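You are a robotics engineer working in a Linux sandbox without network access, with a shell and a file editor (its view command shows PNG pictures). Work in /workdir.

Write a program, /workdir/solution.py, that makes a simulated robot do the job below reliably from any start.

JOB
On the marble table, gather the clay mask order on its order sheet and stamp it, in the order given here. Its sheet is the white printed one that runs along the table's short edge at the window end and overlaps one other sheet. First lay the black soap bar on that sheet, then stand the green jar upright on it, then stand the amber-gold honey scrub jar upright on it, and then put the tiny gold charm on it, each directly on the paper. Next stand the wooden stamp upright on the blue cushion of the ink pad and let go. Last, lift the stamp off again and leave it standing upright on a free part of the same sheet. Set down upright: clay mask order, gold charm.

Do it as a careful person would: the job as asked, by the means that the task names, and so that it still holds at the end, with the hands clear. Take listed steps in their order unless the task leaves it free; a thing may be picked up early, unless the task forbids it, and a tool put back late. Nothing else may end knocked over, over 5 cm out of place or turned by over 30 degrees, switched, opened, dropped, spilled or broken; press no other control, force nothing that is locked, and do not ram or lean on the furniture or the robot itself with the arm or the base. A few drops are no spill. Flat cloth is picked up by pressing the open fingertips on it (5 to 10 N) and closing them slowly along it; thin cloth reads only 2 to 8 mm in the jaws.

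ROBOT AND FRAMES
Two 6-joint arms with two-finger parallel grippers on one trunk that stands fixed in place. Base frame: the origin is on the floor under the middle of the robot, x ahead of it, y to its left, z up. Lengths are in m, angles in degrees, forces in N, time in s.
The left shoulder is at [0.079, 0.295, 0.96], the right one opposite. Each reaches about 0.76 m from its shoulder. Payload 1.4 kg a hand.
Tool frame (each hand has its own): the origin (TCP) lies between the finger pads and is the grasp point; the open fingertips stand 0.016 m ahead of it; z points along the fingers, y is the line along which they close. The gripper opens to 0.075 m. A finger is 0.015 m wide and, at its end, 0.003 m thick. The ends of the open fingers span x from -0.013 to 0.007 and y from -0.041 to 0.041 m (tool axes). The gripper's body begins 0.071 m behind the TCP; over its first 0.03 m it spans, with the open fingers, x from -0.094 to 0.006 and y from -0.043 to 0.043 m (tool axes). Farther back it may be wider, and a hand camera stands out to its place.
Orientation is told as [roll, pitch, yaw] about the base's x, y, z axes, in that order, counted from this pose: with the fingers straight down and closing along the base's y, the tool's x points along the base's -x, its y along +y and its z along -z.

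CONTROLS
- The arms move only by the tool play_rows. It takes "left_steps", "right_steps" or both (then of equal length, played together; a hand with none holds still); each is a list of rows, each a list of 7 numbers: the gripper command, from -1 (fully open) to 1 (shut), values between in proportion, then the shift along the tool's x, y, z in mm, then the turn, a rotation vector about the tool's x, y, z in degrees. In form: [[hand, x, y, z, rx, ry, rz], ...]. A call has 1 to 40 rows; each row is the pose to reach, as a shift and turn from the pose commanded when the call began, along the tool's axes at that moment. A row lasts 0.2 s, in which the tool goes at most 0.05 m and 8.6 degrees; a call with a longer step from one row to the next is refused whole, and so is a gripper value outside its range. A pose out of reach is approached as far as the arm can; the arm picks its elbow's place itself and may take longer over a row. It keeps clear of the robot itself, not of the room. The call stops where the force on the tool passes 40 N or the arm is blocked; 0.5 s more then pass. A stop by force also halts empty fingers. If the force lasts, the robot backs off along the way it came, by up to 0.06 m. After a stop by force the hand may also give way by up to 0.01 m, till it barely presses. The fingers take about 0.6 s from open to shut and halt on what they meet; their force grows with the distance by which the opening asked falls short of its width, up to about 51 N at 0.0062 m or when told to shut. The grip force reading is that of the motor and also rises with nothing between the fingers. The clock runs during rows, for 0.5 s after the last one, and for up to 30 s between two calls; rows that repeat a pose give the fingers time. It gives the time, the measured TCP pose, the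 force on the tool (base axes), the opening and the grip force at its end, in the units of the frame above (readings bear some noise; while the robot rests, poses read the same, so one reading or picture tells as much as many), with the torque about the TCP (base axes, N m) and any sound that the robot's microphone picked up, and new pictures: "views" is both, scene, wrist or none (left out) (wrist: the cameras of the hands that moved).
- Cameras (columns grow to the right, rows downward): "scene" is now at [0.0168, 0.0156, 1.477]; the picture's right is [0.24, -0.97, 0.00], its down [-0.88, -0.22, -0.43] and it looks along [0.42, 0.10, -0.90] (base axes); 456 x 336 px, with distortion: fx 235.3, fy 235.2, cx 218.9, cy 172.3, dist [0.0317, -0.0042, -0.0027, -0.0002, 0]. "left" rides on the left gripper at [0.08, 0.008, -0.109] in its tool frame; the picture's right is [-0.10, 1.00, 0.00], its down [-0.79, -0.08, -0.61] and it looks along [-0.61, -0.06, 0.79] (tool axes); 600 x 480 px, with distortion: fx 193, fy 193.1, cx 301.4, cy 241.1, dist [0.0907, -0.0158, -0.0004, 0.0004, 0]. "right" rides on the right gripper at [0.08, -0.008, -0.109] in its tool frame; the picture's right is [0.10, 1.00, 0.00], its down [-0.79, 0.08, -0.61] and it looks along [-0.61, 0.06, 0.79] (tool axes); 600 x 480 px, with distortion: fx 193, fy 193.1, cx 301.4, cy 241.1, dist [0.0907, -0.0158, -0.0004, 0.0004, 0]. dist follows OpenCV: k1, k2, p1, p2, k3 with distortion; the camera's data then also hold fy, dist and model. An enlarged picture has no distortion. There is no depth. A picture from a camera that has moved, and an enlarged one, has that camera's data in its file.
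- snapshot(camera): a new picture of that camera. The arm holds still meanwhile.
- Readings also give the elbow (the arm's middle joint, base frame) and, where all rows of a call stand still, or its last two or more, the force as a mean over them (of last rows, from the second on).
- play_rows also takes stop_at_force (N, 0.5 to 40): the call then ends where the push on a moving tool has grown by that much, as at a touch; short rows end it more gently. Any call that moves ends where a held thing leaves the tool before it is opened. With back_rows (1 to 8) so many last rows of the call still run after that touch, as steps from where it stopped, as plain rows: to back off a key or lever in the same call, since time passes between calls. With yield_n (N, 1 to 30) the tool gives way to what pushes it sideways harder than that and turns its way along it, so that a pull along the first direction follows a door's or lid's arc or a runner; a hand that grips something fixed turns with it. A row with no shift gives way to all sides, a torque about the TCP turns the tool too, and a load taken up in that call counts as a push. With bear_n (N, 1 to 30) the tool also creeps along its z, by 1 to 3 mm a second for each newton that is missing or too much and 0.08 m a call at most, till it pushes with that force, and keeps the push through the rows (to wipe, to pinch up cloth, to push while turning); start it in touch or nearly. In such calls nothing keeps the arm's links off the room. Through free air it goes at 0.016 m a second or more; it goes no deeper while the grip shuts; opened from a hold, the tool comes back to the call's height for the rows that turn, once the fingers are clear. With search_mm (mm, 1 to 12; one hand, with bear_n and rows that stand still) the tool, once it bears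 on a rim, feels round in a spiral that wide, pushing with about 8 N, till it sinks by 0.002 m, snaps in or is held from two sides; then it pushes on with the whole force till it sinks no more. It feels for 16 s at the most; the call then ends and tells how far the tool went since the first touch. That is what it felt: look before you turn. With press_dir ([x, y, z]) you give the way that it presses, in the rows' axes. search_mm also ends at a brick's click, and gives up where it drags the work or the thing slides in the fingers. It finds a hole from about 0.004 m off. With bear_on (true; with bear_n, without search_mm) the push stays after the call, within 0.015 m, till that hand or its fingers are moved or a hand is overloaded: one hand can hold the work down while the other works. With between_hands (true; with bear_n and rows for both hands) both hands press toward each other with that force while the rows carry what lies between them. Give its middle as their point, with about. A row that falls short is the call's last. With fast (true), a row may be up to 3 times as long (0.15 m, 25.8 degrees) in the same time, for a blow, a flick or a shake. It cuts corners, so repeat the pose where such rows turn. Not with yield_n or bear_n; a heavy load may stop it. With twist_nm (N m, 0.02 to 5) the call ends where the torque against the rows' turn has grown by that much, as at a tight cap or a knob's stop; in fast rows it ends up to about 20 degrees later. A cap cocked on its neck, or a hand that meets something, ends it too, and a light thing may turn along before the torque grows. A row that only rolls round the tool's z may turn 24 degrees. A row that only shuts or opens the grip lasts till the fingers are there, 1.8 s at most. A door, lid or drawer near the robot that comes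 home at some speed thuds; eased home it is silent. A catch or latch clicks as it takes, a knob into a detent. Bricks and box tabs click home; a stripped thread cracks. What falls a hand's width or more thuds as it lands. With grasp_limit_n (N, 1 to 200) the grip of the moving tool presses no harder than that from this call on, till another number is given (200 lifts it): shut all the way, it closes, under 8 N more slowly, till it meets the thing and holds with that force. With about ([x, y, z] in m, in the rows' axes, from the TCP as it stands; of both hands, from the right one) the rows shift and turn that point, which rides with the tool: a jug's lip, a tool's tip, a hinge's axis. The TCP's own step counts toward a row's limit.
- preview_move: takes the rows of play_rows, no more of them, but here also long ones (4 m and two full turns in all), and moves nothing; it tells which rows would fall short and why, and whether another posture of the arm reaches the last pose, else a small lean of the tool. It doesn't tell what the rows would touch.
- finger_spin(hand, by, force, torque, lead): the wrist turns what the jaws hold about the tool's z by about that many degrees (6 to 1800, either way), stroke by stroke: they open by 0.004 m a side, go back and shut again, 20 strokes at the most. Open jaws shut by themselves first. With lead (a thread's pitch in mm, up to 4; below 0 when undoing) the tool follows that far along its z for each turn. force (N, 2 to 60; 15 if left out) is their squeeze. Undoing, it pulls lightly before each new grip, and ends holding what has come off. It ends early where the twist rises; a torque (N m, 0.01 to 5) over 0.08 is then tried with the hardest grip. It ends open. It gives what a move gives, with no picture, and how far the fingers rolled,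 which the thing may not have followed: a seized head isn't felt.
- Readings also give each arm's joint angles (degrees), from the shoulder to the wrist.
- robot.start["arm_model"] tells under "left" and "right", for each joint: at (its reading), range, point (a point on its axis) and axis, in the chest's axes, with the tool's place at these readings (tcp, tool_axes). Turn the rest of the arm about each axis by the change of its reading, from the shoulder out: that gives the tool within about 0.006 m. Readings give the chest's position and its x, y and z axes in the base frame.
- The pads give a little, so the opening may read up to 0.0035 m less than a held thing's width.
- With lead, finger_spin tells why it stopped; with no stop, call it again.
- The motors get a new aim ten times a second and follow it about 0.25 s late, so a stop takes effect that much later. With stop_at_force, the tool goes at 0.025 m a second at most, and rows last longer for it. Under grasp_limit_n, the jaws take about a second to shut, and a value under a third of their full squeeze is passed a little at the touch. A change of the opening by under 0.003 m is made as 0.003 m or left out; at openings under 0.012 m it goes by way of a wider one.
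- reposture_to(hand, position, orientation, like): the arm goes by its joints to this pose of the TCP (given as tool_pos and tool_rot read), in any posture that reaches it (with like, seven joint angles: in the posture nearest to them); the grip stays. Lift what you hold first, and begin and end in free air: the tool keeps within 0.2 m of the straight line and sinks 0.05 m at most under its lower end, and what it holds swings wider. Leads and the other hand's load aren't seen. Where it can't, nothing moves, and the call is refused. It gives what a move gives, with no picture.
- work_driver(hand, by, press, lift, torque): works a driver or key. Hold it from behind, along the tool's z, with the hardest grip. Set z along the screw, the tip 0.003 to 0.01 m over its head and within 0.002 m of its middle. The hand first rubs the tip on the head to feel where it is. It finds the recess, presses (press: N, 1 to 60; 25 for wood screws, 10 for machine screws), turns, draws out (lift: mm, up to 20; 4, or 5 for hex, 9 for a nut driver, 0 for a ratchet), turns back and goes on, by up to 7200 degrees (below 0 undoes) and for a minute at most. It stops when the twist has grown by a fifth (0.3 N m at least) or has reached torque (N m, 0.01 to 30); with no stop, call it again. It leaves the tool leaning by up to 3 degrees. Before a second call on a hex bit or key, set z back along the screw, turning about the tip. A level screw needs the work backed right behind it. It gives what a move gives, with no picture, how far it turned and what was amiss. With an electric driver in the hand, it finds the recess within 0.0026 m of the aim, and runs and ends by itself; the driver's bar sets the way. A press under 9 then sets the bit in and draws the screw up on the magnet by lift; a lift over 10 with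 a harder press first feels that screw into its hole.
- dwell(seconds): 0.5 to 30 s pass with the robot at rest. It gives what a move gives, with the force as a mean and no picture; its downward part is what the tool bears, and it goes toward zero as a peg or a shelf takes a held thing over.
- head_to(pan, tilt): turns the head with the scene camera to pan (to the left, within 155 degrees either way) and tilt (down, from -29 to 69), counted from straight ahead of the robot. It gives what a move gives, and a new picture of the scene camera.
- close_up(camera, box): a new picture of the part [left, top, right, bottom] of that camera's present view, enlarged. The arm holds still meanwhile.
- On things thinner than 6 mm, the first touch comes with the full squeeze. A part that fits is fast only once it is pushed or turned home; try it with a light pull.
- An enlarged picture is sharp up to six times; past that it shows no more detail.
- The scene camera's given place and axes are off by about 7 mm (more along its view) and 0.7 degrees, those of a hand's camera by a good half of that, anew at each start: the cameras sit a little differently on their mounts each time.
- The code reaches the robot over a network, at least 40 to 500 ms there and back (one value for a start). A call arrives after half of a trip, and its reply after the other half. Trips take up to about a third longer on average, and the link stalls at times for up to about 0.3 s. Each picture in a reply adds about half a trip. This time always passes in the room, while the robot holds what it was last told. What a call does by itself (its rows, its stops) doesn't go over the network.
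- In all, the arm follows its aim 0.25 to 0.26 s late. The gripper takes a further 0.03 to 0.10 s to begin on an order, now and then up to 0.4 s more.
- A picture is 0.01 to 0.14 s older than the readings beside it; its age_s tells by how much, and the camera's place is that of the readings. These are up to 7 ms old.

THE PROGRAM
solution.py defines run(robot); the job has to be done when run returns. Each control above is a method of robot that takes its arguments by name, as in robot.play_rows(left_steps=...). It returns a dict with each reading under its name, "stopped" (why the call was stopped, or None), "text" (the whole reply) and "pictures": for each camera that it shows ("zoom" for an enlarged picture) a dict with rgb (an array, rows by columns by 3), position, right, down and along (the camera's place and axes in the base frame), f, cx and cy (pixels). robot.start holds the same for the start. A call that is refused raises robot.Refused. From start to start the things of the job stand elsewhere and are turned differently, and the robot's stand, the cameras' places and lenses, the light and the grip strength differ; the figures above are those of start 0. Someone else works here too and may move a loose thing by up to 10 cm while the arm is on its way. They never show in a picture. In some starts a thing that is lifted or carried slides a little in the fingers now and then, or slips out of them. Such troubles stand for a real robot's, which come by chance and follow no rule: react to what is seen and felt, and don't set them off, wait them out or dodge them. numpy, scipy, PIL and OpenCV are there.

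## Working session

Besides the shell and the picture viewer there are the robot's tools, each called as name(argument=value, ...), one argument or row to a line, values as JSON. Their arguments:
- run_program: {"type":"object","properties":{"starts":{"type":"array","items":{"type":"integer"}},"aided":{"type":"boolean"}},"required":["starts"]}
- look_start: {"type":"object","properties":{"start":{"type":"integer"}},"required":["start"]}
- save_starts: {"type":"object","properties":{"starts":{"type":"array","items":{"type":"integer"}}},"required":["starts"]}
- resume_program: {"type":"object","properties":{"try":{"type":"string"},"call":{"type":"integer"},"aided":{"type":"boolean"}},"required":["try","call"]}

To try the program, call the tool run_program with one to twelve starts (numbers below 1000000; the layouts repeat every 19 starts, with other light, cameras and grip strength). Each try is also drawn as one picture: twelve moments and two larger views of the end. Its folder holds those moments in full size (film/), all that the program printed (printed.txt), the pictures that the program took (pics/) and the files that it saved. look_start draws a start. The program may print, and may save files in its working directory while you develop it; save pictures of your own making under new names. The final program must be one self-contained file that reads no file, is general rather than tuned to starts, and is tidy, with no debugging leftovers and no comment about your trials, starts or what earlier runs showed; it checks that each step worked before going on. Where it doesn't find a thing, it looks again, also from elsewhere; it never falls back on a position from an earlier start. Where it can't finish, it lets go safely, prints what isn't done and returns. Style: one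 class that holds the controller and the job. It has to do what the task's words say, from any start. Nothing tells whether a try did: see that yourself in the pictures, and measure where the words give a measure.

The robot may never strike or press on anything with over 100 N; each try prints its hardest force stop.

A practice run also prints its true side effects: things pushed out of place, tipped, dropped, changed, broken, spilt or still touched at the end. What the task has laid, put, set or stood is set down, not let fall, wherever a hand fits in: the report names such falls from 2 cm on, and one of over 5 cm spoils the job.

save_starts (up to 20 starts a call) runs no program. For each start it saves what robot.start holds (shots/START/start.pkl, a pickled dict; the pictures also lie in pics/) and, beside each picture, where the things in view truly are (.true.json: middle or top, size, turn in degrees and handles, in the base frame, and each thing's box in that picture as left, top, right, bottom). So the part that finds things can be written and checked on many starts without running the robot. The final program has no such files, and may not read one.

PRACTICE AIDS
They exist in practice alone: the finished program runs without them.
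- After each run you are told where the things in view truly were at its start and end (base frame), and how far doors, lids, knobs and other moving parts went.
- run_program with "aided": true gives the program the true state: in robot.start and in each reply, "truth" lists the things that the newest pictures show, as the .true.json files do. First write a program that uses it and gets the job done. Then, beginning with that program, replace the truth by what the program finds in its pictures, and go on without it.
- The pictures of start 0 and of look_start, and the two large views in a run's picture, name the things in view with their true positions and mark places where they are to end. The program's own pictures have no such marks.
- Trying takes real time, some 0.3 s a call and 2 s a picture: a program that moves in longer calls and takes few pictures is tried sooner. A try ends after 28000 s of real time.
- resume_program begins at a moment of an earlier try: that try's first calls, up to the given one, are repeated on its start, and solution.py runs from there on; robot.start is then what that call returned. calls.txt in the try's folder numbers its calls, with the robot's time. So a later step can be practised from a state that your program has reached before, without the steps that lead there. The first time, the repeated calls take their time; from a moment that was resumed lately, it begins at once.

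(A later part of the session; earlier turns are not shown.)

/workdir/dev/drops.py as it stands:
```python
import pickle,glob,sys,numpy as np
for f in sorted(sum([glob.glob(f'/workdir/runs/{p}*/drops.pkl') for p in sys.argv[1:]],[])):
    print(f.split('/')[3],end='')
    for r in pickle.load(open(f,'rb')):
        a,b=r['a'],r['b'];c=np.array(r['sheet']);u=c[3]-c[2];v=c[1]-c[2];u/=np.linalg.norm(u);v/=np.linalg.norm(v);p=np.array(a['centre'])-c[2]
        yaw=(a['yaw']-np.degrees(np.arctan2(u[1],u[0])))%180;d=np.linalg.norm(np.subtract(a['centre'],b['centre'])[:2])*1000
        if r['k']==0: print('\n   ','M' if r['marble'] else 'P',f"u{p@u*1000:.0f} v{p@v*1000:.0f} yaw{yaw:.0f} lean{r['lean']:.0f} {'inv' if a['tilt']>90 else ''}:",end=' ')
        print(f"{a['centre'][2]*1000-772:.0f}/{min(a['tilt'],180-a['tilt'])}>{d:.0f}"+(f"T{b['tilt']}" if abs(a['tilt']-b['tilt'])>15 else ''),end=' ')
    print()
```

```bash
cd /workdir; cat src/10_head.py src/50_plan.py; ls runs | tail -5; python3 dev/drops.py 035 038 | tail -30
```

```text
"""Gather the clay mask order on its order sheet, ink the stamp and stand it on the sheet.

The head camera maps the table. Each hand camera is matched against that map to learn where
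its hand truly is, because the joint readings are off by degrees. Grips and set-down places
are chosen together, so that the hand and its low-hanging camera stay clear of everything.
"""
import itertools
from types import SimpleNamespace as Record

import cv2
import numpy as np
from scipy.spatial import ConvexHull
from scipy.spatial.transform import Rotation

TABLE_Z = 0.76
TABLE_SIZE = (2.2, 1.156, 0.025)
UP = np.array([0.0, 0.0, 1.0])
FINGERS_DOWN = np.diag([-1.0, 1.0, -1.0])


# ---------------------------------------------------------------- geometry

def unit(v):
    return v / np.maximum(np.linalg.norm(v, axis=-1, keepdims=True), 1e-12)


def turn(rotvec):
    return Rotation.from_rotvec(rotvec).as_matrix()


def turn_about(axis, angle):
    """Rotation matrices about the x (0), y (1) or z (2) axis."""
    return turn(np.multiply.outer(angle, np.eye(3)[axis]))


def turn_between(start, end):
    """Rotation vector, in the base frame, that takes one orientation to another."""
    return Rotation.from_matrix(end @ start.T).as_rotvec()


def yaw_of(rot):
    return np.arctan2(rot[1, 0], rot[0, 0])


def wrap(angle, period=2 * np.pi):
    return (angle + period / 2) % period - period / 2


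def grid(*axes):
    return np.stack(np.meshgrid(*axes, indexing="ij"), -1).reshape(-1, len(axes))


def on_table(xy, height=0.0):
    xy = np.asarray(xy, float)[..., :2]
    return np.concatenate([xy, np.full(xy.shape[:-1] + (1,), TABLE_Z + height)], -1)


def to_world(body, points):
    return points @ body.rot.T + body.pos


def to_local(body, points):
    return (points - body.pos) @ body.rot


def carried(motion, body):
    """A copy of a body, taken along by a rigid motion."""
    return Record(**{**vars(body), "pos": to_world(motion, body.pos), "rot": motion.rot @ body.rot})


def motion_between(start, end):
    rot = end.rot @ start.rot.T
    return Record(pos=end.pos - rot @ start.pos, rot=rot)



# ---------------------------------------------------------------- choosing grips and places

# anchor: the point of the tool that comes to that height on the thing's axis; floor: least height of the
# fingertips, which at 0 rest on the table; width: of the thing between the pads; opening: of the fingers on
# their way down and up; tolerance: how far off the hand may be when it shuts.
JAR_GRIP = dict(anchor=(0, 0, 0.002), floor=0.004, width=0.053, opening=0.075, force=25, tolerance=0.006)
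GRIPS = {
    "soap": Record(**{**JAR_GRIP, "width": 0.055, "floor": 0.007}, height=0.012),
    "green jar": Record(**JAR_GRIP, height=0.04),
    "amber jar": Record(**JAR_GRIP, height=0.044),
    "charm": Record(anchor=(0.002, 0, 0.014), floor=0.0, width=0.01, opening=0.032, force=10, tolerance=0.004, height=0.0),
    "stamp": Record(**{**JAR_GRIP, "width": 0.028, "opening": 0.055}, height=0.057),
}
TRUNK = Record(name="trunk", pos=np.zeros(3), rot=np.eye(3), solids=[block(0.3, 0.8, 0.8, 0.95, step=1.0)])
TRAVEL_HEIGHT = 0.11  # of the empty hand's lowest point above the table
FAR = 0.04  # clearances beyond this aren't told apart


def balls_of(thing):
    """Points all over a thing, as balls in its frame."""
    points = np.vstack([part.at for part in thing.solids])
    points = points[np.argsort(-np.linalg.norm(points - points.mean(0), axis=1))]
    points = points[np.unique(points // 0.014, axis=0, return_index=True)[1]]
    return np.column_stack([points, np.zeros(len(points))])


def placed(balls, pos, rot):
    """Balls at one or many poses."""
    centres = balls[:, :3] @ np.swapaxes(rot, -1, -2) + pos[..., None, :]
    return np.concatenate([centres, np.broadcast_to(balls[:, 3:], centres.shape[:-1] + (1,))], -1).astype(np.float32)


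def outside(thing, part, points, upright_faces_only=False):
    """How far points lie outside a part of a thing, at the least."""
    local = to_local(thing, points)
    if part.is_round:
        low, high = part.corners.min(0), part.corners.max(0)
        gaps = np.stack([np.hypot(local[..., 0], local[..., 1]) - high[0],
                         np.maximum(low[2] - local[..., 2], local[..., 2] - high[2])])
        return np.linalg.norm(np.maximum(gaps, 0), axis=0) + np.minimum(gaps.max(0), 0)
    planes = part.planes[np.abs(part.planes[:, 2]) < 0.01] if upright_faces_only else part.planes
    return (local @ planes[:, :3].T + planes[:, 3]).max(-1)


def clearance(balls, things):
    """The least gap between each set of balls and the things."""
    gaps = np.full(balls.shape[:-1], FAR)
    for thing in things:
        corners = to_world(thing, np.vstack([part.corners for part in thing.solids]))
        low, high = corners.min(0), corners.max(0)
        near = np.ones(gaps.shape, bool)
        for axis in range(3):
            near &= np.abs(balls[..., axis] - (low + high)[axis] / 2) < (high - low)[axis] / 2 + FAR + balls[..., 3]
        close = balls[near]
        for part in thing.solids:
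            gaps[near] = np.minimum(gaps[near], outside(thing, part, close[:, :3]) - close[:, 3])
    return gaps.min(-1)


def height_of(balls):
    """Height of the lowest of each set of balls above the table."""
    return (balls[..., 2] - balls[..., 3]).min(-1) - TABLE_Z


def room_on(surface, covers, points):
    """How far each set of points stays inside a surface and away from the flat things that cover it."""
    room = -outside(surface, surface.solids[0], points, True)
    for cover in covers:
        room = np.minimum(room, outside(cover, cover.solids[0], points, True))
    return room.min(-1)


def shortfall(value, least, ample):
    """A cost that is nothing from an ample value on, ten near the least, and prohibitive below that."""
    return np.where(value < least, np.inf, 10 * np.clip((ample - value) / (ample - least), 0, 1) ** 2)


def posture_cost(arm, pos, rot):
    """Joints near their ends, an outstretched elbow and a hand turned far aside all cost."""
    joints = joints_for(arm.side, pos, rot, arm.errors)
    raised = joints_for(arm.side, pos + TRAVEL_HEIGHT * UP, rot, arm.errors)
    raised[..., 2] = joints[..., 2]
    margin = np.minimum(joint_margin(joints), joint_margin(raised))
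    return (0.4 * shortfall(margin, 0.0, 0.15) + 0.2 * shortfall(joints[..., 2], 0.0, 1.2)
            + 0.6 * (joints[..., 5] + arm.errors[5]) ** 2)


def hand_cost(hand, pos, rot, obstacles):
    """The cost of the hand's nearness to things, and of its camera's nearness to the table."""
    balls = placed(hand, pos, rot)
    return (shortfall(clearance(balls, obstacles), 0.004, 0.022)
            + shortfall(height_of(balls[:, hand[:, 3] > 0]), 0.003, 0.018))


def subset(options, keep):
    return Record(**{key: values[keep] for key, values in vars(options).items()})


def cheapest(ways, count):
    """The cheapest few possible ways at each spot."""
    order = np.lexsort([ways.cost, ways.spot])
    rank = np.arange(len(order)) - np.searchsorted(ways.spot[order], ways.spot[order])
    return subset(ways, order[(rank < count) & np.isfinite(ways.cost[order])])


def grips_on(thing, arm, obstacles, random, count=2500):
    """Tool poses that take a thing, with their costs."""
    grip, radial = GRIPS[thing.name], thing.pos - SHOULDERS[arm.side]
    tilt = np.radians(random.uniform(-15, 53, count))
    heading = np.arctan2(radial[1], radial[0]) + np.clip(random.normal(0, 0.8, count), -2, 2)
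    skew, cant, along = np.zeros((3, count))
    if thing.name == "soap":
        skew, cant, along = np.clip(random.normal(0, 0.5, (3, count)), -1, 1) * [[0.28], [0.14], [0.018]]
        heading += wrap(yaw_of(thing.rot) - heading, np.pi) + skew
    rot = leaning(heading, tilt, cant)
    pos = thing.pos + grip.height * UP + along[:, None] * thing.rot[:, 0] - rot @ grip.anchor
    hand = hand_balls(grip.opening)
    pos[:, 2] += np.maximum(grip.floor - height_of(placed(hand[hand[:, 3] == 0], pos, rot)), 0)
    cost = (posture_cost(arm, pos, rot) + (tilt - 0.2) ** 2
            + (skew / 0.14) ** 2 + (cant / 0.08) ** 2 + (along / 0.014) ** 2)
    grips = subset(Record(pos=pos, rot=rot, yaw=yaw_of(thing.rot) + skew, cost=cost), np.isfinite(cost))
    grips.cost += hand_cost(hand, grips.pos, grips.rot, obstacles)
    return subset(grips, np.isfinite(grips.cost))


def transfers(thing, arm, grips, surface, covers, obstacles, random, count=15000):
    """Ways to set a thing, taken by one of some grips, down on a surface; the cheapest few at each spot."""
    corners = surface.solids[0].corners
    spots = grid(*[np.arange(-(n // 0.012), n // 0.012 + 1) * 0.012 for n in corners.max(0)[:2]], [corners[:, 2].max()])
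    spots = to_world(surface, spots)
    spots = spots[room_on(surface, covers, spots[:, None]) > 0.018]
    odds = np.exp(-(grips.cost - grips.cost.min()) / 2)
    grip, spot = random.choice(len(odds), count, p=odds / odds.sum()), random.integers(len(spots), size=count)
    spin = random.uniform(-1, 1, count) * random.choice([0.5, 2.0], count)
    swing = turn_about(2, spin)
    ways = Record(spot=spot, place=spots[spot], yaw=grips.yaw[grip] + spin, side=np.full(count, arm.side, object),
                  grip_pos=grips.pos[grip], grip_rot=grips.rot[grip], rot=swing @ grips.rot[grip],
                  pos=spots[spot] + np.einsum("nij,nj->ni", swing, grips.pos[grip] - thing.pos))
    ways.cost = (grips.cost[grip] + posture_cost(arm, ways.pos, ways.rot) + 0.3 * spin ** 2
                 + 3 * np.linalg.norm(ways.place - thing.pos, axis=1))
    ways = subset(ways, np.isfinite(ways.cost))
    ways.balls = placed(balls_of(thing), ways.place, turn_about(2, ways.yaw))
    ways.cost += shortfall(room_on(surface, covers, ways.balls[..., :3]), 0.003, 0.022)
    ways = cheapest(ways, 20)
    hand = hand_balls(GRIPS[thing.name].opening)
    others = [other for other in obstacles if other is not surface]
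    ways.cost += hand_cost(hand, ways.pos, ways.rot, obstacles) + shortfall(clearance(ways.balls, others), 0.004, 0.022)
    ways = cheapest(ways, 4)
    ways.balls = np.concatenate([ways.balls, placed(hand, ways.pos, ways.rot),
                                 placed(hand, ways.grip_pos, ways.grip_rot)], axis=1)
    return ways


def set_down_as(name, way):
    thing = thing_at(name, way.place, way.yaw)
    thing.pos = way.place.copy()
    return thing


def best_first_way(names, choices, width=16):
    """Of the ways for each of some steps, the first one of the sequence that crowds its things least."""
    plans = [Record(cost=0.0, things={}, first=None)]
    for name, ways in zip(names, choices):
        gaps, grown = {}, []
        for plan in plans:
            others = [thing for thing in plan.things.values() if thing.name != name]
            for thing in others:
                if id(thing) not in gaps:
                    gaps[id(thing)] = clearance(ways.balls, [thing])
            gap = np.min([gaps[id(thing)] for thing in others] + [np.full(len(ways.cost), FAR)], axis=0)
            cost = plan.cost + ways.cost + np.minimum(shortfall(gap, 0.004, 0.022), 40)
            for _ in range(6):
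                way = subset(ways, cost.argmin())
                grown.append(Record(cost=cost.min(), first=plan.first or way,
                                    things={**plan.things, name: set_down_as(name, way)}))
                cost[np.linalg.norm(ways.place - way.place, axis=1) < 0.02] += 1000
        plans = sorted(grown, key=lambda plan: plan.cost)[:width]
    return plans[0].first
038_start29
038_start30
038_start32
038_start33
038_start37
    P u62 v36 yaw0 lean31 : 1/1>2 3/1>1 2/1>12T180 
    P u26 v103 yaw171 lean34 inv: 6/0>1 6/1>0 5/1>1 5/1>0 5/1>1 6/1>1 
    P u53 v249 yaw153 lean23 inv: 6/4>1 5/0>0 5/1>19 
    P u25 v58 yaw122 lean20 inv: 6/0>0 4/1>0 4/1>6 
    P u27 v104 yaw136 lean27 inv: 5/0>0 5/1>5 6/1>14 
    P u36 v183 yaw96 lean16 inv: 4/0>0 0/0>1 2/2>1 1/1>0 
    M u-57 v-74 yaw103 lean40 inv: 6/0>1 0/0>0 0/0>0 0/0>0 0/0>0 0/0>0 
    P u48 v223 yaw119 lean40 inv: 6/0>1 6/1>0 6/0>0 6/1>15 
    P u60 v248 yaw167 lean20 inv: 6/0>0 6/1>1 3/1>35 
035_start37
038_start20
    P u64 v83 yaw8 lean50 : 6/1>0 1/1>0 2/2>0 4/1>1 4/2>32T180 
    P u87 v274 yaw161 lean46 inv: 4/1>0 0/0>0 0/0>0 1/1>0 3/0>1 4/1>25T90 
038_start22
    P u51 v60 yaw4 lean49 : 2/1>0 0/0>0 
038_start26
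038_start29
    P u155 v247 yaw149 lean43 : 6/1>0 0/0>0 1/1>0 1/1>0 3/1>7 0/0>1 1/1>0 1/1>1 4/0>0 6/1>0 4/0>7 0/0>0 0/0>0 0/0>0 
    P u28 v173 yaw132 lean11 : 4/1>1 2/3>1 2/0>0 5/1>1 5/1>1 1/1>1 6/0>0 0/0>0 3/1>0 2/3>4 4/3>2 5/1>1 3/1>0 0/0>0 
    P u41 v76 yaw180 lean18 : 2/0>0 2/1>1 1/2>11T90 
038_start30
038_start32
    P u84 v228 yaw74 lean49 : 1/1>8 0/0>15 
    P u45 v114 yaw145 lean32 : 6/1>0 4/1>1 2/2>0 4/1>3 6/1>1 6/1>1 5/1>1 1/1>0 1/1>1 
    P u72 v194 yaw178 lean26 : 5/1>0 5/1>17T180 5/3>7 4/1>55T90 
038_start33
    P u32 v267 yaw111 lean49 : 6/2>2 4/1>1 6/1>1 
    P u42 v209 yaw176 lean32 : 6/0>46 
    P u51 v97 yaw5 lean28 : 5/1>1 6/1>1 6/0>1 4/1>16T180 4/1>31T90 
038_start37
```

```bash
cd /workdir; cat src/20_shapes.py src/30_vision.py
```

```text
# ---------------------------------------------------------------- shapes of the things

# Colours as logs of ratios to the marble: (brightness, blue over red, green over red), and their spread.
# The lids have a second shade, for when they mirror something dark.
PAINTS = {
    "marble": ((-0.05, 0.0, 0.0), (0.25, 0.09, 0.06)),
    "paper": ((0.12, 0.24, 0.07), (0.25, 0.09, 0.06)),
    "plain": ((0.0, 0.1, 0.03), (0.3, 0.22, 0.1)),
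    "mat": ((-0.5, 0.0, -0.03), (0.2, 0.12, 0.06)),
    "black": ((-1.25, 0.08, 0.0), (0.4, 0.2, 0.1)),
    "band": ((0.05, 0.09, 0.05), (0.3, 0.15, 0.1)),
    "lid": ((-0.7, -0.5, -0.11), (0.4, 0.17, 0.08), (-2.0, -0.45, -0.2), (0.5, 0.3, 0.25)),
    "green": ((-0.3, 0.16, 0.22), (0.35, 0.2, 0.1)),
    "amber": ((-0.6, -0.95, -0.2), (0.35, 0.27, 0.12)),
    "label": ((-0.1, 0.22, 0.07), (0.35, 0.18, 0.08)),
    "gold": ((-0.4, -0.62, -0.14), (0.35, 0.27, 0.1)),
    "wood": ((-0.4, -0.48, -0.19), (0.3, 0.17, 0.08)),
    "blue": ((-0.6, 1.14, 0.49), (0.4, 0.35, 0.2)),
}
# Which way brightness, redness and blueness change on entering a paint from its surroundings.
CONTRASTS = {
    "paper": (0.25, 0.0, 0.97), "mat": (-1.0, 0.0, 0.0), "black": (-1.0, 0.0, 0.0),
    "gold": (-0.4, 0.2, -0.9), "wood": (-0.4, 0.3, -0.85), "blue": (0.0, -0.3, 0.95),
}


def solid(points, paint=None, step=0.002, is_round=False):
    """A convex solid, with points along its edges and the two face normals at each."""
    hull = ConvexHull(points)
    normals = hull.equations[:, :3]
    edges = []
    for face, (corners, neighbours) in enumerate(zip(hull.simplices, hull.neighbors)):
        for k, other in enumerate(neighbours):
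            if other > face and normals[face] @ normals[other] < 0.99999:
                a, b = hull.points[np.delete(corners, k)]
                count = int(np.linalg.norm(b - a) / step) + 1
                edges += [(a + (b - a) * (i + 0.5) / count, unit(b - a), normals[face], normals[other])
                          for i in range(count)]
    at, along, one, two = np.array(edges).transpose(1, 0, 2)
    corners = hull.points[hull.vertices]
    centre = corners.mean(0)
    return Record(corners=corners, planes=np.unique(hull.equations.round(6), axis=0), centre=centre,
                  radius=np.linalg.norm(corners - centre, axis=1).max(), paint=paint, is_round=is_round,
                  at=at, along=along, faces=(one, two))


def block(length, width, bottom, top, paint=None, x=0.0, y=0.0, bevel=0.0, step=0.002):
    half = np.array([length, width, top - bottom]) / 2
    signs = grid(*[(-1, 1)] * 3)
    corners = np.vstack([signs * (half - bevel * (1 - axis)) for axis in np.eye(3)])
    return solid(corners + [x, y, (top + bottom) / 2], paint, step)


def lathed(profile, paint=None, sides=28, step=0.002):
    """A solid of revolution from (radius, height) pairs."""
    angles = np.arange(sides) * 2 * np.pi / sides
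    return solid(np.array([(r * np.cos(a), r * np.sin(a), z) for r, z in profile for a in angles]), paint, step, True)


def jar_shape(height, paint):
    return Record(period=0.0, key="lid", key_height=height, solids=[
        lathed([(0.023, 0.0), (0.0243, 0.002), (0.0243, height - 0.013)], paint),
        lathed([(0.0265, height - 0.014), (0.0265, height - 0.0008)]),
        lathed([(0.026, height - 0.0007), (0.026, height - 0.0003)], "lid")])


def sheet_shape(level):
    return Record(solids=[block(0.21, 0.297, level, level + 0.0002, "paper")])


# period: the turn after which a thing looks the same (0 if round); key: the paint that gives it away.
SHAPES = {
    "table": Record(solids=[block(*TABLE_SIZE[:2], -TABLE_SIZE[2], 0.0, x=TABLE_SIZE[0] / 2, step=0.004)]),
    "order sheet": sheet_shape(0.0001),
    "other sheet": sheet_shape(0.0007),
    "soap": Record(period=np.pi, key="black", key_height=0.02, solids=[
        block(0.08, 0.055, 0.0, 0.024, "black", bevel=0.002),
        block(0.034, 0.0556, 0.0003, 0.0243, "band", bevel=0.002)]),
    "green jar": jar_shape(0.052, "green"),
    "amber jar": jar_shape(0.056, "amber"),
    "cream jar": jar_shape(0.054, "label"),
    "charm": Record(period=0.0, key="gold", key_height=0.005, solids=[
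        lathed([(0.0055, 0.0), (0.0053, 0.0015), (0.0037, 0.005)], "gold", 16, 0.001),
        lathed([(0.0038, 0.004), (0.0032, 0.0102), (0.0018, 0.012)], "gold", 16, 0.001),
        lathed([(0.003, 0.0125), (0.003, 0.019)], "open", 8)]),
    "stamp": Record(period=np.pi, key="wood", key_height=0.03, solids=[
        block(0.062, 0.029, 0.003, 0.021, "wood", bevel=0.0015),
        block(0.058, 0.025, 0.0, 0.003, "open"),
        lathed([(0.0075, 0.019), (0.0066, 0.042)], "wood", 16),
        lathed([(0.0066, 0.039), (0.0115, 0.053), (0.0142, 0.063), (0.012, 0.074), (0.004, 0.077)], "wood", 20)]),
    "ink pad": Record(period=2 * np.pi, key="blue", key_height=0.014, solids=[
        block(0.1, 0.062, 0.01, 0.014, "blue"),
        block(0.11, 0.072, 0.0, 0.007, "black", y=0.072),
        *[block(0.11, 0.003, 0.0, 0.016, "black", y=y) for y in (-0.0345, 0.0345)],
        *[block(0.003, 0.072, 0.0, 0.016, "black", x=x) for x in (-0.0535, 0.0535)]]),
}


def thing_at(name, xy, yaw=0.0):
    return Record(name=name, solids=SHAPES[name].solids, pos=on_table(xy), rot=turn_about(2, yaw))


# ---------------------------------------------------------------- pictures

def view_of(picture):
    """A picture with its camera as a body whose x, y, z are right, down and along."""
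    rgb = np.asarray(picture["rgb"], np.float32)
    axes = np.array([picture["right"], picture["down"], picture["along"]], float).T
    return Record(rgb=rgb, pos=np.array(picture["position"], float), rot=Rotation.from_matrix(axes).as_matrix(),
                  focal=np.array([picture["f"], picture.get("fy", picture["f"])]),
                  centre=np.array([picture["cx"], picture["cy"]]), dist=picture.get("dist", np.zeros(5)),
                  blind=np.zeros(rgb.shape[:2], np.uint8))


def project(view, points):
    """Pixels of points; those behind or far beside the camera land outside the picture."""
    local = to_local(view, points)
    xy = local[..., :2] / np.maximum(local[..., 2:], 1e-6)
    r2 = (xy ** 2).sum(-1, keepdims=True)
    k1, k2, p1, p2 = view.dist[:4]
    near = np.minimum(r2, 4.0)
    skew = np.array([p2, p1]) * near + 2 * xy * np.clip(xy @ [p2, p1], -0.1, 0.1)[..., None]
    return np.clip((xy * (1 + k1 * near + k2 * near ** 2) + skew) * view.focal + view.centre, -1e4, 1e4)


def pixel_on_table(view, pixels, height=0.0):
    """Where pixels of an undistorted view meet a level above the table."""
    xy = (np.asarray(pixels, float) - view.centre) / view.focal
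    rays = np.concatenate([xy, np.ones(xy.shape[:-1] + (1,))], -1) @ view.rot.T
    return view.pos + rays * (TABLE_Z + height - view.pos[2]) / rays[..., 2:]


def sample(image, pixels, mode=cv2.INTER_LINEAR, outside=0.0):
    """Image values at a two-dimensional array of pixels."""
    return cv2.remap(image, pixels.astype(np.float32), None, mode,
                     borderMode=cv2.BORDER_CONSTANT, borderValue=(outside,) * 3)


def is_blind(view, pixels):
    return sample(view.blind, pixels[None], cv2.INTER_NEAREST, 1)[0] > 0


def paint_hull(image, pixels, value):
    cv2.fillConvexPoly(image, cv2.convexHull(np.round(pixels * 8).astype(np.int32)), value, shift=3)


def matched_exposure(colours, reference, usable):
    """Colours regraded so that their levels are those of the same pixels in a reference."""
    lightness = reference.mean(1)
    light = usable & (lightness >= 0.8 * np.percentile(lightness[usable], 90))
    ours, theirs = (np.median(pixels[light][::7], axis=0) for pixels in (colours, reference))
    return colours * theirs / np.maximum(ours, 1.0)


def top_view(views, cell, x_range=(0.16, 1.2), y_range=(-0.7, 0.76)):
    """Pictures taken from one place, stitched as a camera there would see them looking straight down."""
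    eye = views[0].pos
    shape = (int(np.ptp(x_range) / cell), int(np.ptp(y_range) / cell))
    top = Record(pos=eye.copy(), rot=np.array([[0.0, -1, 0], [-1, 0, 0], [0, 0, -1]]), dist=np.zeros(5),
                 focal=np.full(2, (eye[2] - TABLE_Z) / cell), cell=cell,
                 centre=np.array([y_range[1] - eye[1], x_range[1] - eye[0]]) / cell,
                 rgb=np.zeros(shape + (3,), np.float32), blind=np.ones(shape, np.uint8))
    points = pixel_on_table(top, np.dstack(np.meshgrid(np.arange(shape[1]), np.arange(shape[0]))))
    for view in sorted(views, key=lambda v: v.focal[0]):
        pixels = project(view, points)
        inside = ((pixels > 2) & (pixels < np.array(view.blind.shape[::-1]) - 3)).all(-1)
        colours = np.clip(sample(view.rgb, pixels, cv2.INTER_CUBIC)[inside], 0, 255)
        if not top.blind[inside].all():
            colours = matched_exposure(colours, top.rgb[inside], top.blind[inside] == 0)
        top.rgb[inside] = colours
        top.blind[inside] = sample(view.blind, pixels, cv2.INTER_NEAREST)[inside]
    return top


def read_colours(view, bare=True):
    """Express a top view's colours relative to the marble, which is most of its bare, light area."""
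    lightness, bare = view.rgb.mean(-1), bare & (view.blind == 0)
    light = bare & (lightness > 0.75 * np.percentile(lightness[bare], 90))
    logs = np.log((view.rgb + 8) / (np.median(view.rgb[light], axis=0) + 8))
    view.colours = np.dstack([logs.mean(-1), logs[..., 2] - logs[..., 0], logs[..., 1] - logs[..., 0]])
    view.likeness = {}


def likeness(view, paint):
    """How much each pixel looks like a paint, from 0 to 1."""
    if paint not in view.likeness:
        shades = np.array(PAINTS[paint], np.float32).reshape(-1, 2, 3)
        misfit = np.min([(((view.colours - mean) / spread) ** 2).sum(-1) for mean, spread in shades], axis=0)
        view.likeness[paint] = (view.blind == 0) / (1 + (misfit / 3) ** 3)
    return view.likeness[paint]


# ---------------------------------------------------------------- matching outlines to pictures

def hidden_by(part, eye, points):
    """Whether a solid lies between the eye and each point, all in the solid's frame."""
    hidden = np.zeros(len(points), bool)
    rays = points - eye
    length = np.linalg.norm(rays, axis=1)
    close = np.linalg.norm(np.cross(rays, part.centre - eye), axis=1) < part.radius * length
    slope = rays[close] @ part.planes[:, :3].T
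    crossing = -(part.planes[:, :3] @ eye + part.planes[:, 3]) / np.where(np.abs(slope) < 1e-12, 1e-12, slope)
    enter = np.where(slope < 0, crossing, 0.0).max(1, initial=0.0)
    leave = np.where(slope >= 0, crossing, 1.0).min(1, initial=1.0)
    hidden[close] = (leave - enter) * length[close] > 0.0002
    return hidden


def outline(view, things, spacing=4.0):
    """The things' visible silhouettes: points, pixels, outward directions and expected contrasts."""
    found, parts = [], [(k, part) for k, thing in enumerate(things) for part in thing.solids]
    for number, (k, part) in enumerate(parts):
        rays = to_local(things[k], view.pos) - part.at
        rim = np.flatnonzero(np.prod([(rays * face).sum(1) for face in part.faces], axis=0) < 0)
        points = to_world(things[k], part.at[rim])
        pixels = project(view, points)
        if len(rim) == 0 or part.paint == "open":
            continue
        keep = np.flatnonzero(~is_blind(view, pixels))
        keep = keep[np.unique((pixels[keep] // spacing) @ [1, 1e4], return_index=True)[1]]
        rim = rim[keep]
        across = np.cross(part.along[rim], rays[rim])
        across *= np.sign((across * (part.faces[0][rim] + part.faces[1][rim])).sum(1))[:, None]
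        found.append(np.column_stack([points[keep], part.along[rim] @ things[k].rot.T, unit(across) @ things[k].rot.T,
                                      np.tile([*CONTRASTS.get(part.paint, (0, 0, 0)), k, number], (len(rim), 1))]))
    rows = np.vstack(found + [np.zeros((0, 14))])
    for number, (k, part) in enumerate(parts):
        covered = hidden_by(part, to_local(things[k], view.pos), to_local(things[k], rows[:, :3]))
        rows = rows[~covered | (rows[:, 13] == number)]
    points = rows[:, :3]
    pixels = project(view, points)
    slopes = np.stack([(project(view, points + 1e-5 * axis) - pixels) / 1e-5 for axis in np.eye(3)], -1)
    along = unit(np.einsum("nij,nj->ni", slopes, rows[:, 3:6]))
    normals = along[:, ::-1] * [1, -1]
    normals *= np.sign(np.einsum("ni,nij,nj->n", normals, slopes, rows[:, 6:9]))[:, None]
    return Record(points=points, pixels=pixels, normals=normals, slopes=slopes, contrasts=rows[:, 9:12],
                  owners=rows[:, 12].astype(int))


def tones(view):
    """Brightness, redness and blueness, in which edges are sought."""
    if not hasattr(view, "tones"):
        mix = np.array([[0.33, 0.34, 0.33], [1.0, -1.0, 0.0], [-0.7, -0.7, 1.4]], np.float32)
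        view.tones = cv2.GaussianBlur(view.rgb @ mix.T, (0, 0), 0.7)
    return view.tones


def edge_strength(inward_change, contrasts):
    """Strength of colour changes (..., point, tone); signed where the contrast is known."""
    return np.where(contrasts.any(1), np.maximum((inward_change * contrasts).sum(-1), 0),
                    np.linalg.norm(inward_change, axis=-1))


def edge_offsets(view, line, reach):
    """For each outline point, the offset of the nearest clear edge and whether there is one."""
    steps = np.arange(-reach - 2, reach + 2.1, 0.5)
    pixels = line.pixels + steps[:, None, None] * line.normals
    profile = sum(sample(tones(view), pixels + side * line.normals[:, ::-1] * [1, -1]) for side in (-1.5, 0, 1.5)) / 3
    strength = edge_strength(profile[:-4] - profile[4:], line.contrasts)
    before, here, after = strength[:-2], strength[1:-1], strength[2:]
    steps = steps[3:-3]
    merit = ((here >= before) & (here > after) & (here > 5)) * here / (here + 25)
    merit = merit * np.exp(-(steps[:, None] / reach) ** 2)
    best = merit.argmax(0), np.arange(len(line.pixels))
    bend = np.minimum(before[best] - 2 * here[best] + after[best], -1e-6)
    seen = (merit[best] > 0) & ~sample(view.blind, pixels, cv2.INTER_NEAREST, 1).any(0)
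    return steps[best[0]] + np.clip(0.25 * (before[best] - after[best]) / bend, -0.5, 0.5), seen


def freedom(body, spread, pivot=None):
    """Leave for a body to move. spread: deviations of its turn and shift, or a root of their covariance."""
    root = np.diag(spread)[:, np.flatnonzero(spread)] if np.ndim(spread) == 1 else spread
    return Record(body=body, root=root, pivot=(body.pos if pivot is None else pivot).copy(),
                  pos=body.pos.copy(), rot=body.rot.copy(), amount=np.zeros(root.shape[1]))


def move_bodies(freedoms, amounts):
    for free in freedoms:
        free.amount, amounts = amounts[:len(free.amount)], amounts[len(free.amount):]
        twist = free.root @ free.amount
        spin = turn(twist[:3])
        free.body.pos, free.body.rot = free.pivot + twist[3:] + spin @ (free.pos - free.pivot), spin @ free.rot


def pixel_rates(view, things, line, freedoms):
    """How the outline's pixels move with each of the freedoms: (point, 2, freedom)."""
    columns = []
    for free in freedoms:
        lever = line.points - free.pivot - (free.root @ free.amount)[3:]
        rates = np.concatenate([np.cross(lever[:, None], line.slopes), line.slopes], -1) @ free.root
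        moved = -1.0 if free.body is view else np.array([t is free.body for t in things])[line.owners, None, None]
        columns.append(rates * moved)
    return np.concatenate(columns, -1)


def search_edges(view, things, freedoms, blurs):
    """Coarse match: draw many poses, keep those whose outlines fall on blurred edges, and narrow down."""
    random = np.random.default_rng(0)
    mean = np.concatenate([free.amount for free in freedoms])
    root = 1.2 * np.eye(len(mean))
    for blur in blurs:
        line = outline(view, things, max(5.0, 1.2 * blur))
        if len(line.points) < 10:
            return
        smooth = cv2.GaussianBlur(tones(view), (0, 0), blur)
        slopes = [cv2.Sobel(smooth, -1, *order, scale=blur * 2.5 / 8) * (view.blind == 0)[..., None].astype(np.float32)
                  for order in ((1, 0), (0, 1))]
        steps = random.standard_normal((1200, len(mean))) @ root.T
        pixels = line.pixels + np.einsum("nik,mk->mni", pixel_rates(view, things, line, freedoms), steps)
        inward = -sum(sample(slope, pixels) * line.normals[:, k, None].astype(np.float32) for k, slope in enumerate(slopes))
        strength = edge_strength(inward, line.contrasts.astype(np.float32))
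        merit = 300 * (strength / (strength + 30)).mean(1) - ((mean + steps) ** 2).sum(1) / 2
        best = steps[np.argsort(-merit)[:60]]
        mean = mean + best.mean(0)
        root = np.linalg.cholesky(1.3 * np.atleast_2d(np.cov(best.T)) + 0.05 * root @ root.T)
        move_bodies(freedoms, mean)


def fit_edges(view, things, freedoms, reaches=(6, 4, 3, 3)):
    """Fine match by least squares. Gives the share of each outline that lies on an edge, and the covariance."""
    amounts = np.concatenate([free.amount for free in freedoms])
    fit = Record(support={thing.name: 0.0 for thing in things}, points={thing.name: 0 for thing in things},
                 share=0.0, covariance=np.eye(len(amounts)))
    for reach in reaches:
        line = outline(view, things)
        if len(line.points) < 4:
            return fit
        offsets, seen = edge_offsets(view, line, reach)
        rates = np.einsum("ni,nik->nk", line.normals, pixel_rates(view, things, line, freedoms))
        scale = np.linalg.norm(np.einsum("ni,nij->nj", line.normals, line.slopes), axis=1)
        noise = np.hypot(0.4, 0.0004 * scale)
        step = np.zeros(len(amounts))
        for slack in (reach / 2, reach / 4, reach / 6):
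            weights = seen / (1 + ((offsets - rates @ step) / np.hypot(noise, slack)) ** 2) ** 2 / (3 * noise) ** 2
            fit.covariance = np.linalg.inv(rates.T * weights @ rates + np.eye(len(amounts)))
            step = fit.covariance @ (rates.T * weights @ offsets - amounts)
        amounts = amounts + step
        move_bodies(freedoms, amounts)
    close = seen & (np.abs(offsets - rates @ step) < 0.5 + 2 * noise)
    fit.share = close.mean()
    for k, thing in enumerate(things):
        fit.points[thing.name] = int((line.owners == k).sum())
        fit.support[thing.name] = close[line.owners == k].sum() / max(fit.points[thing.name], 1)
    return fit
```

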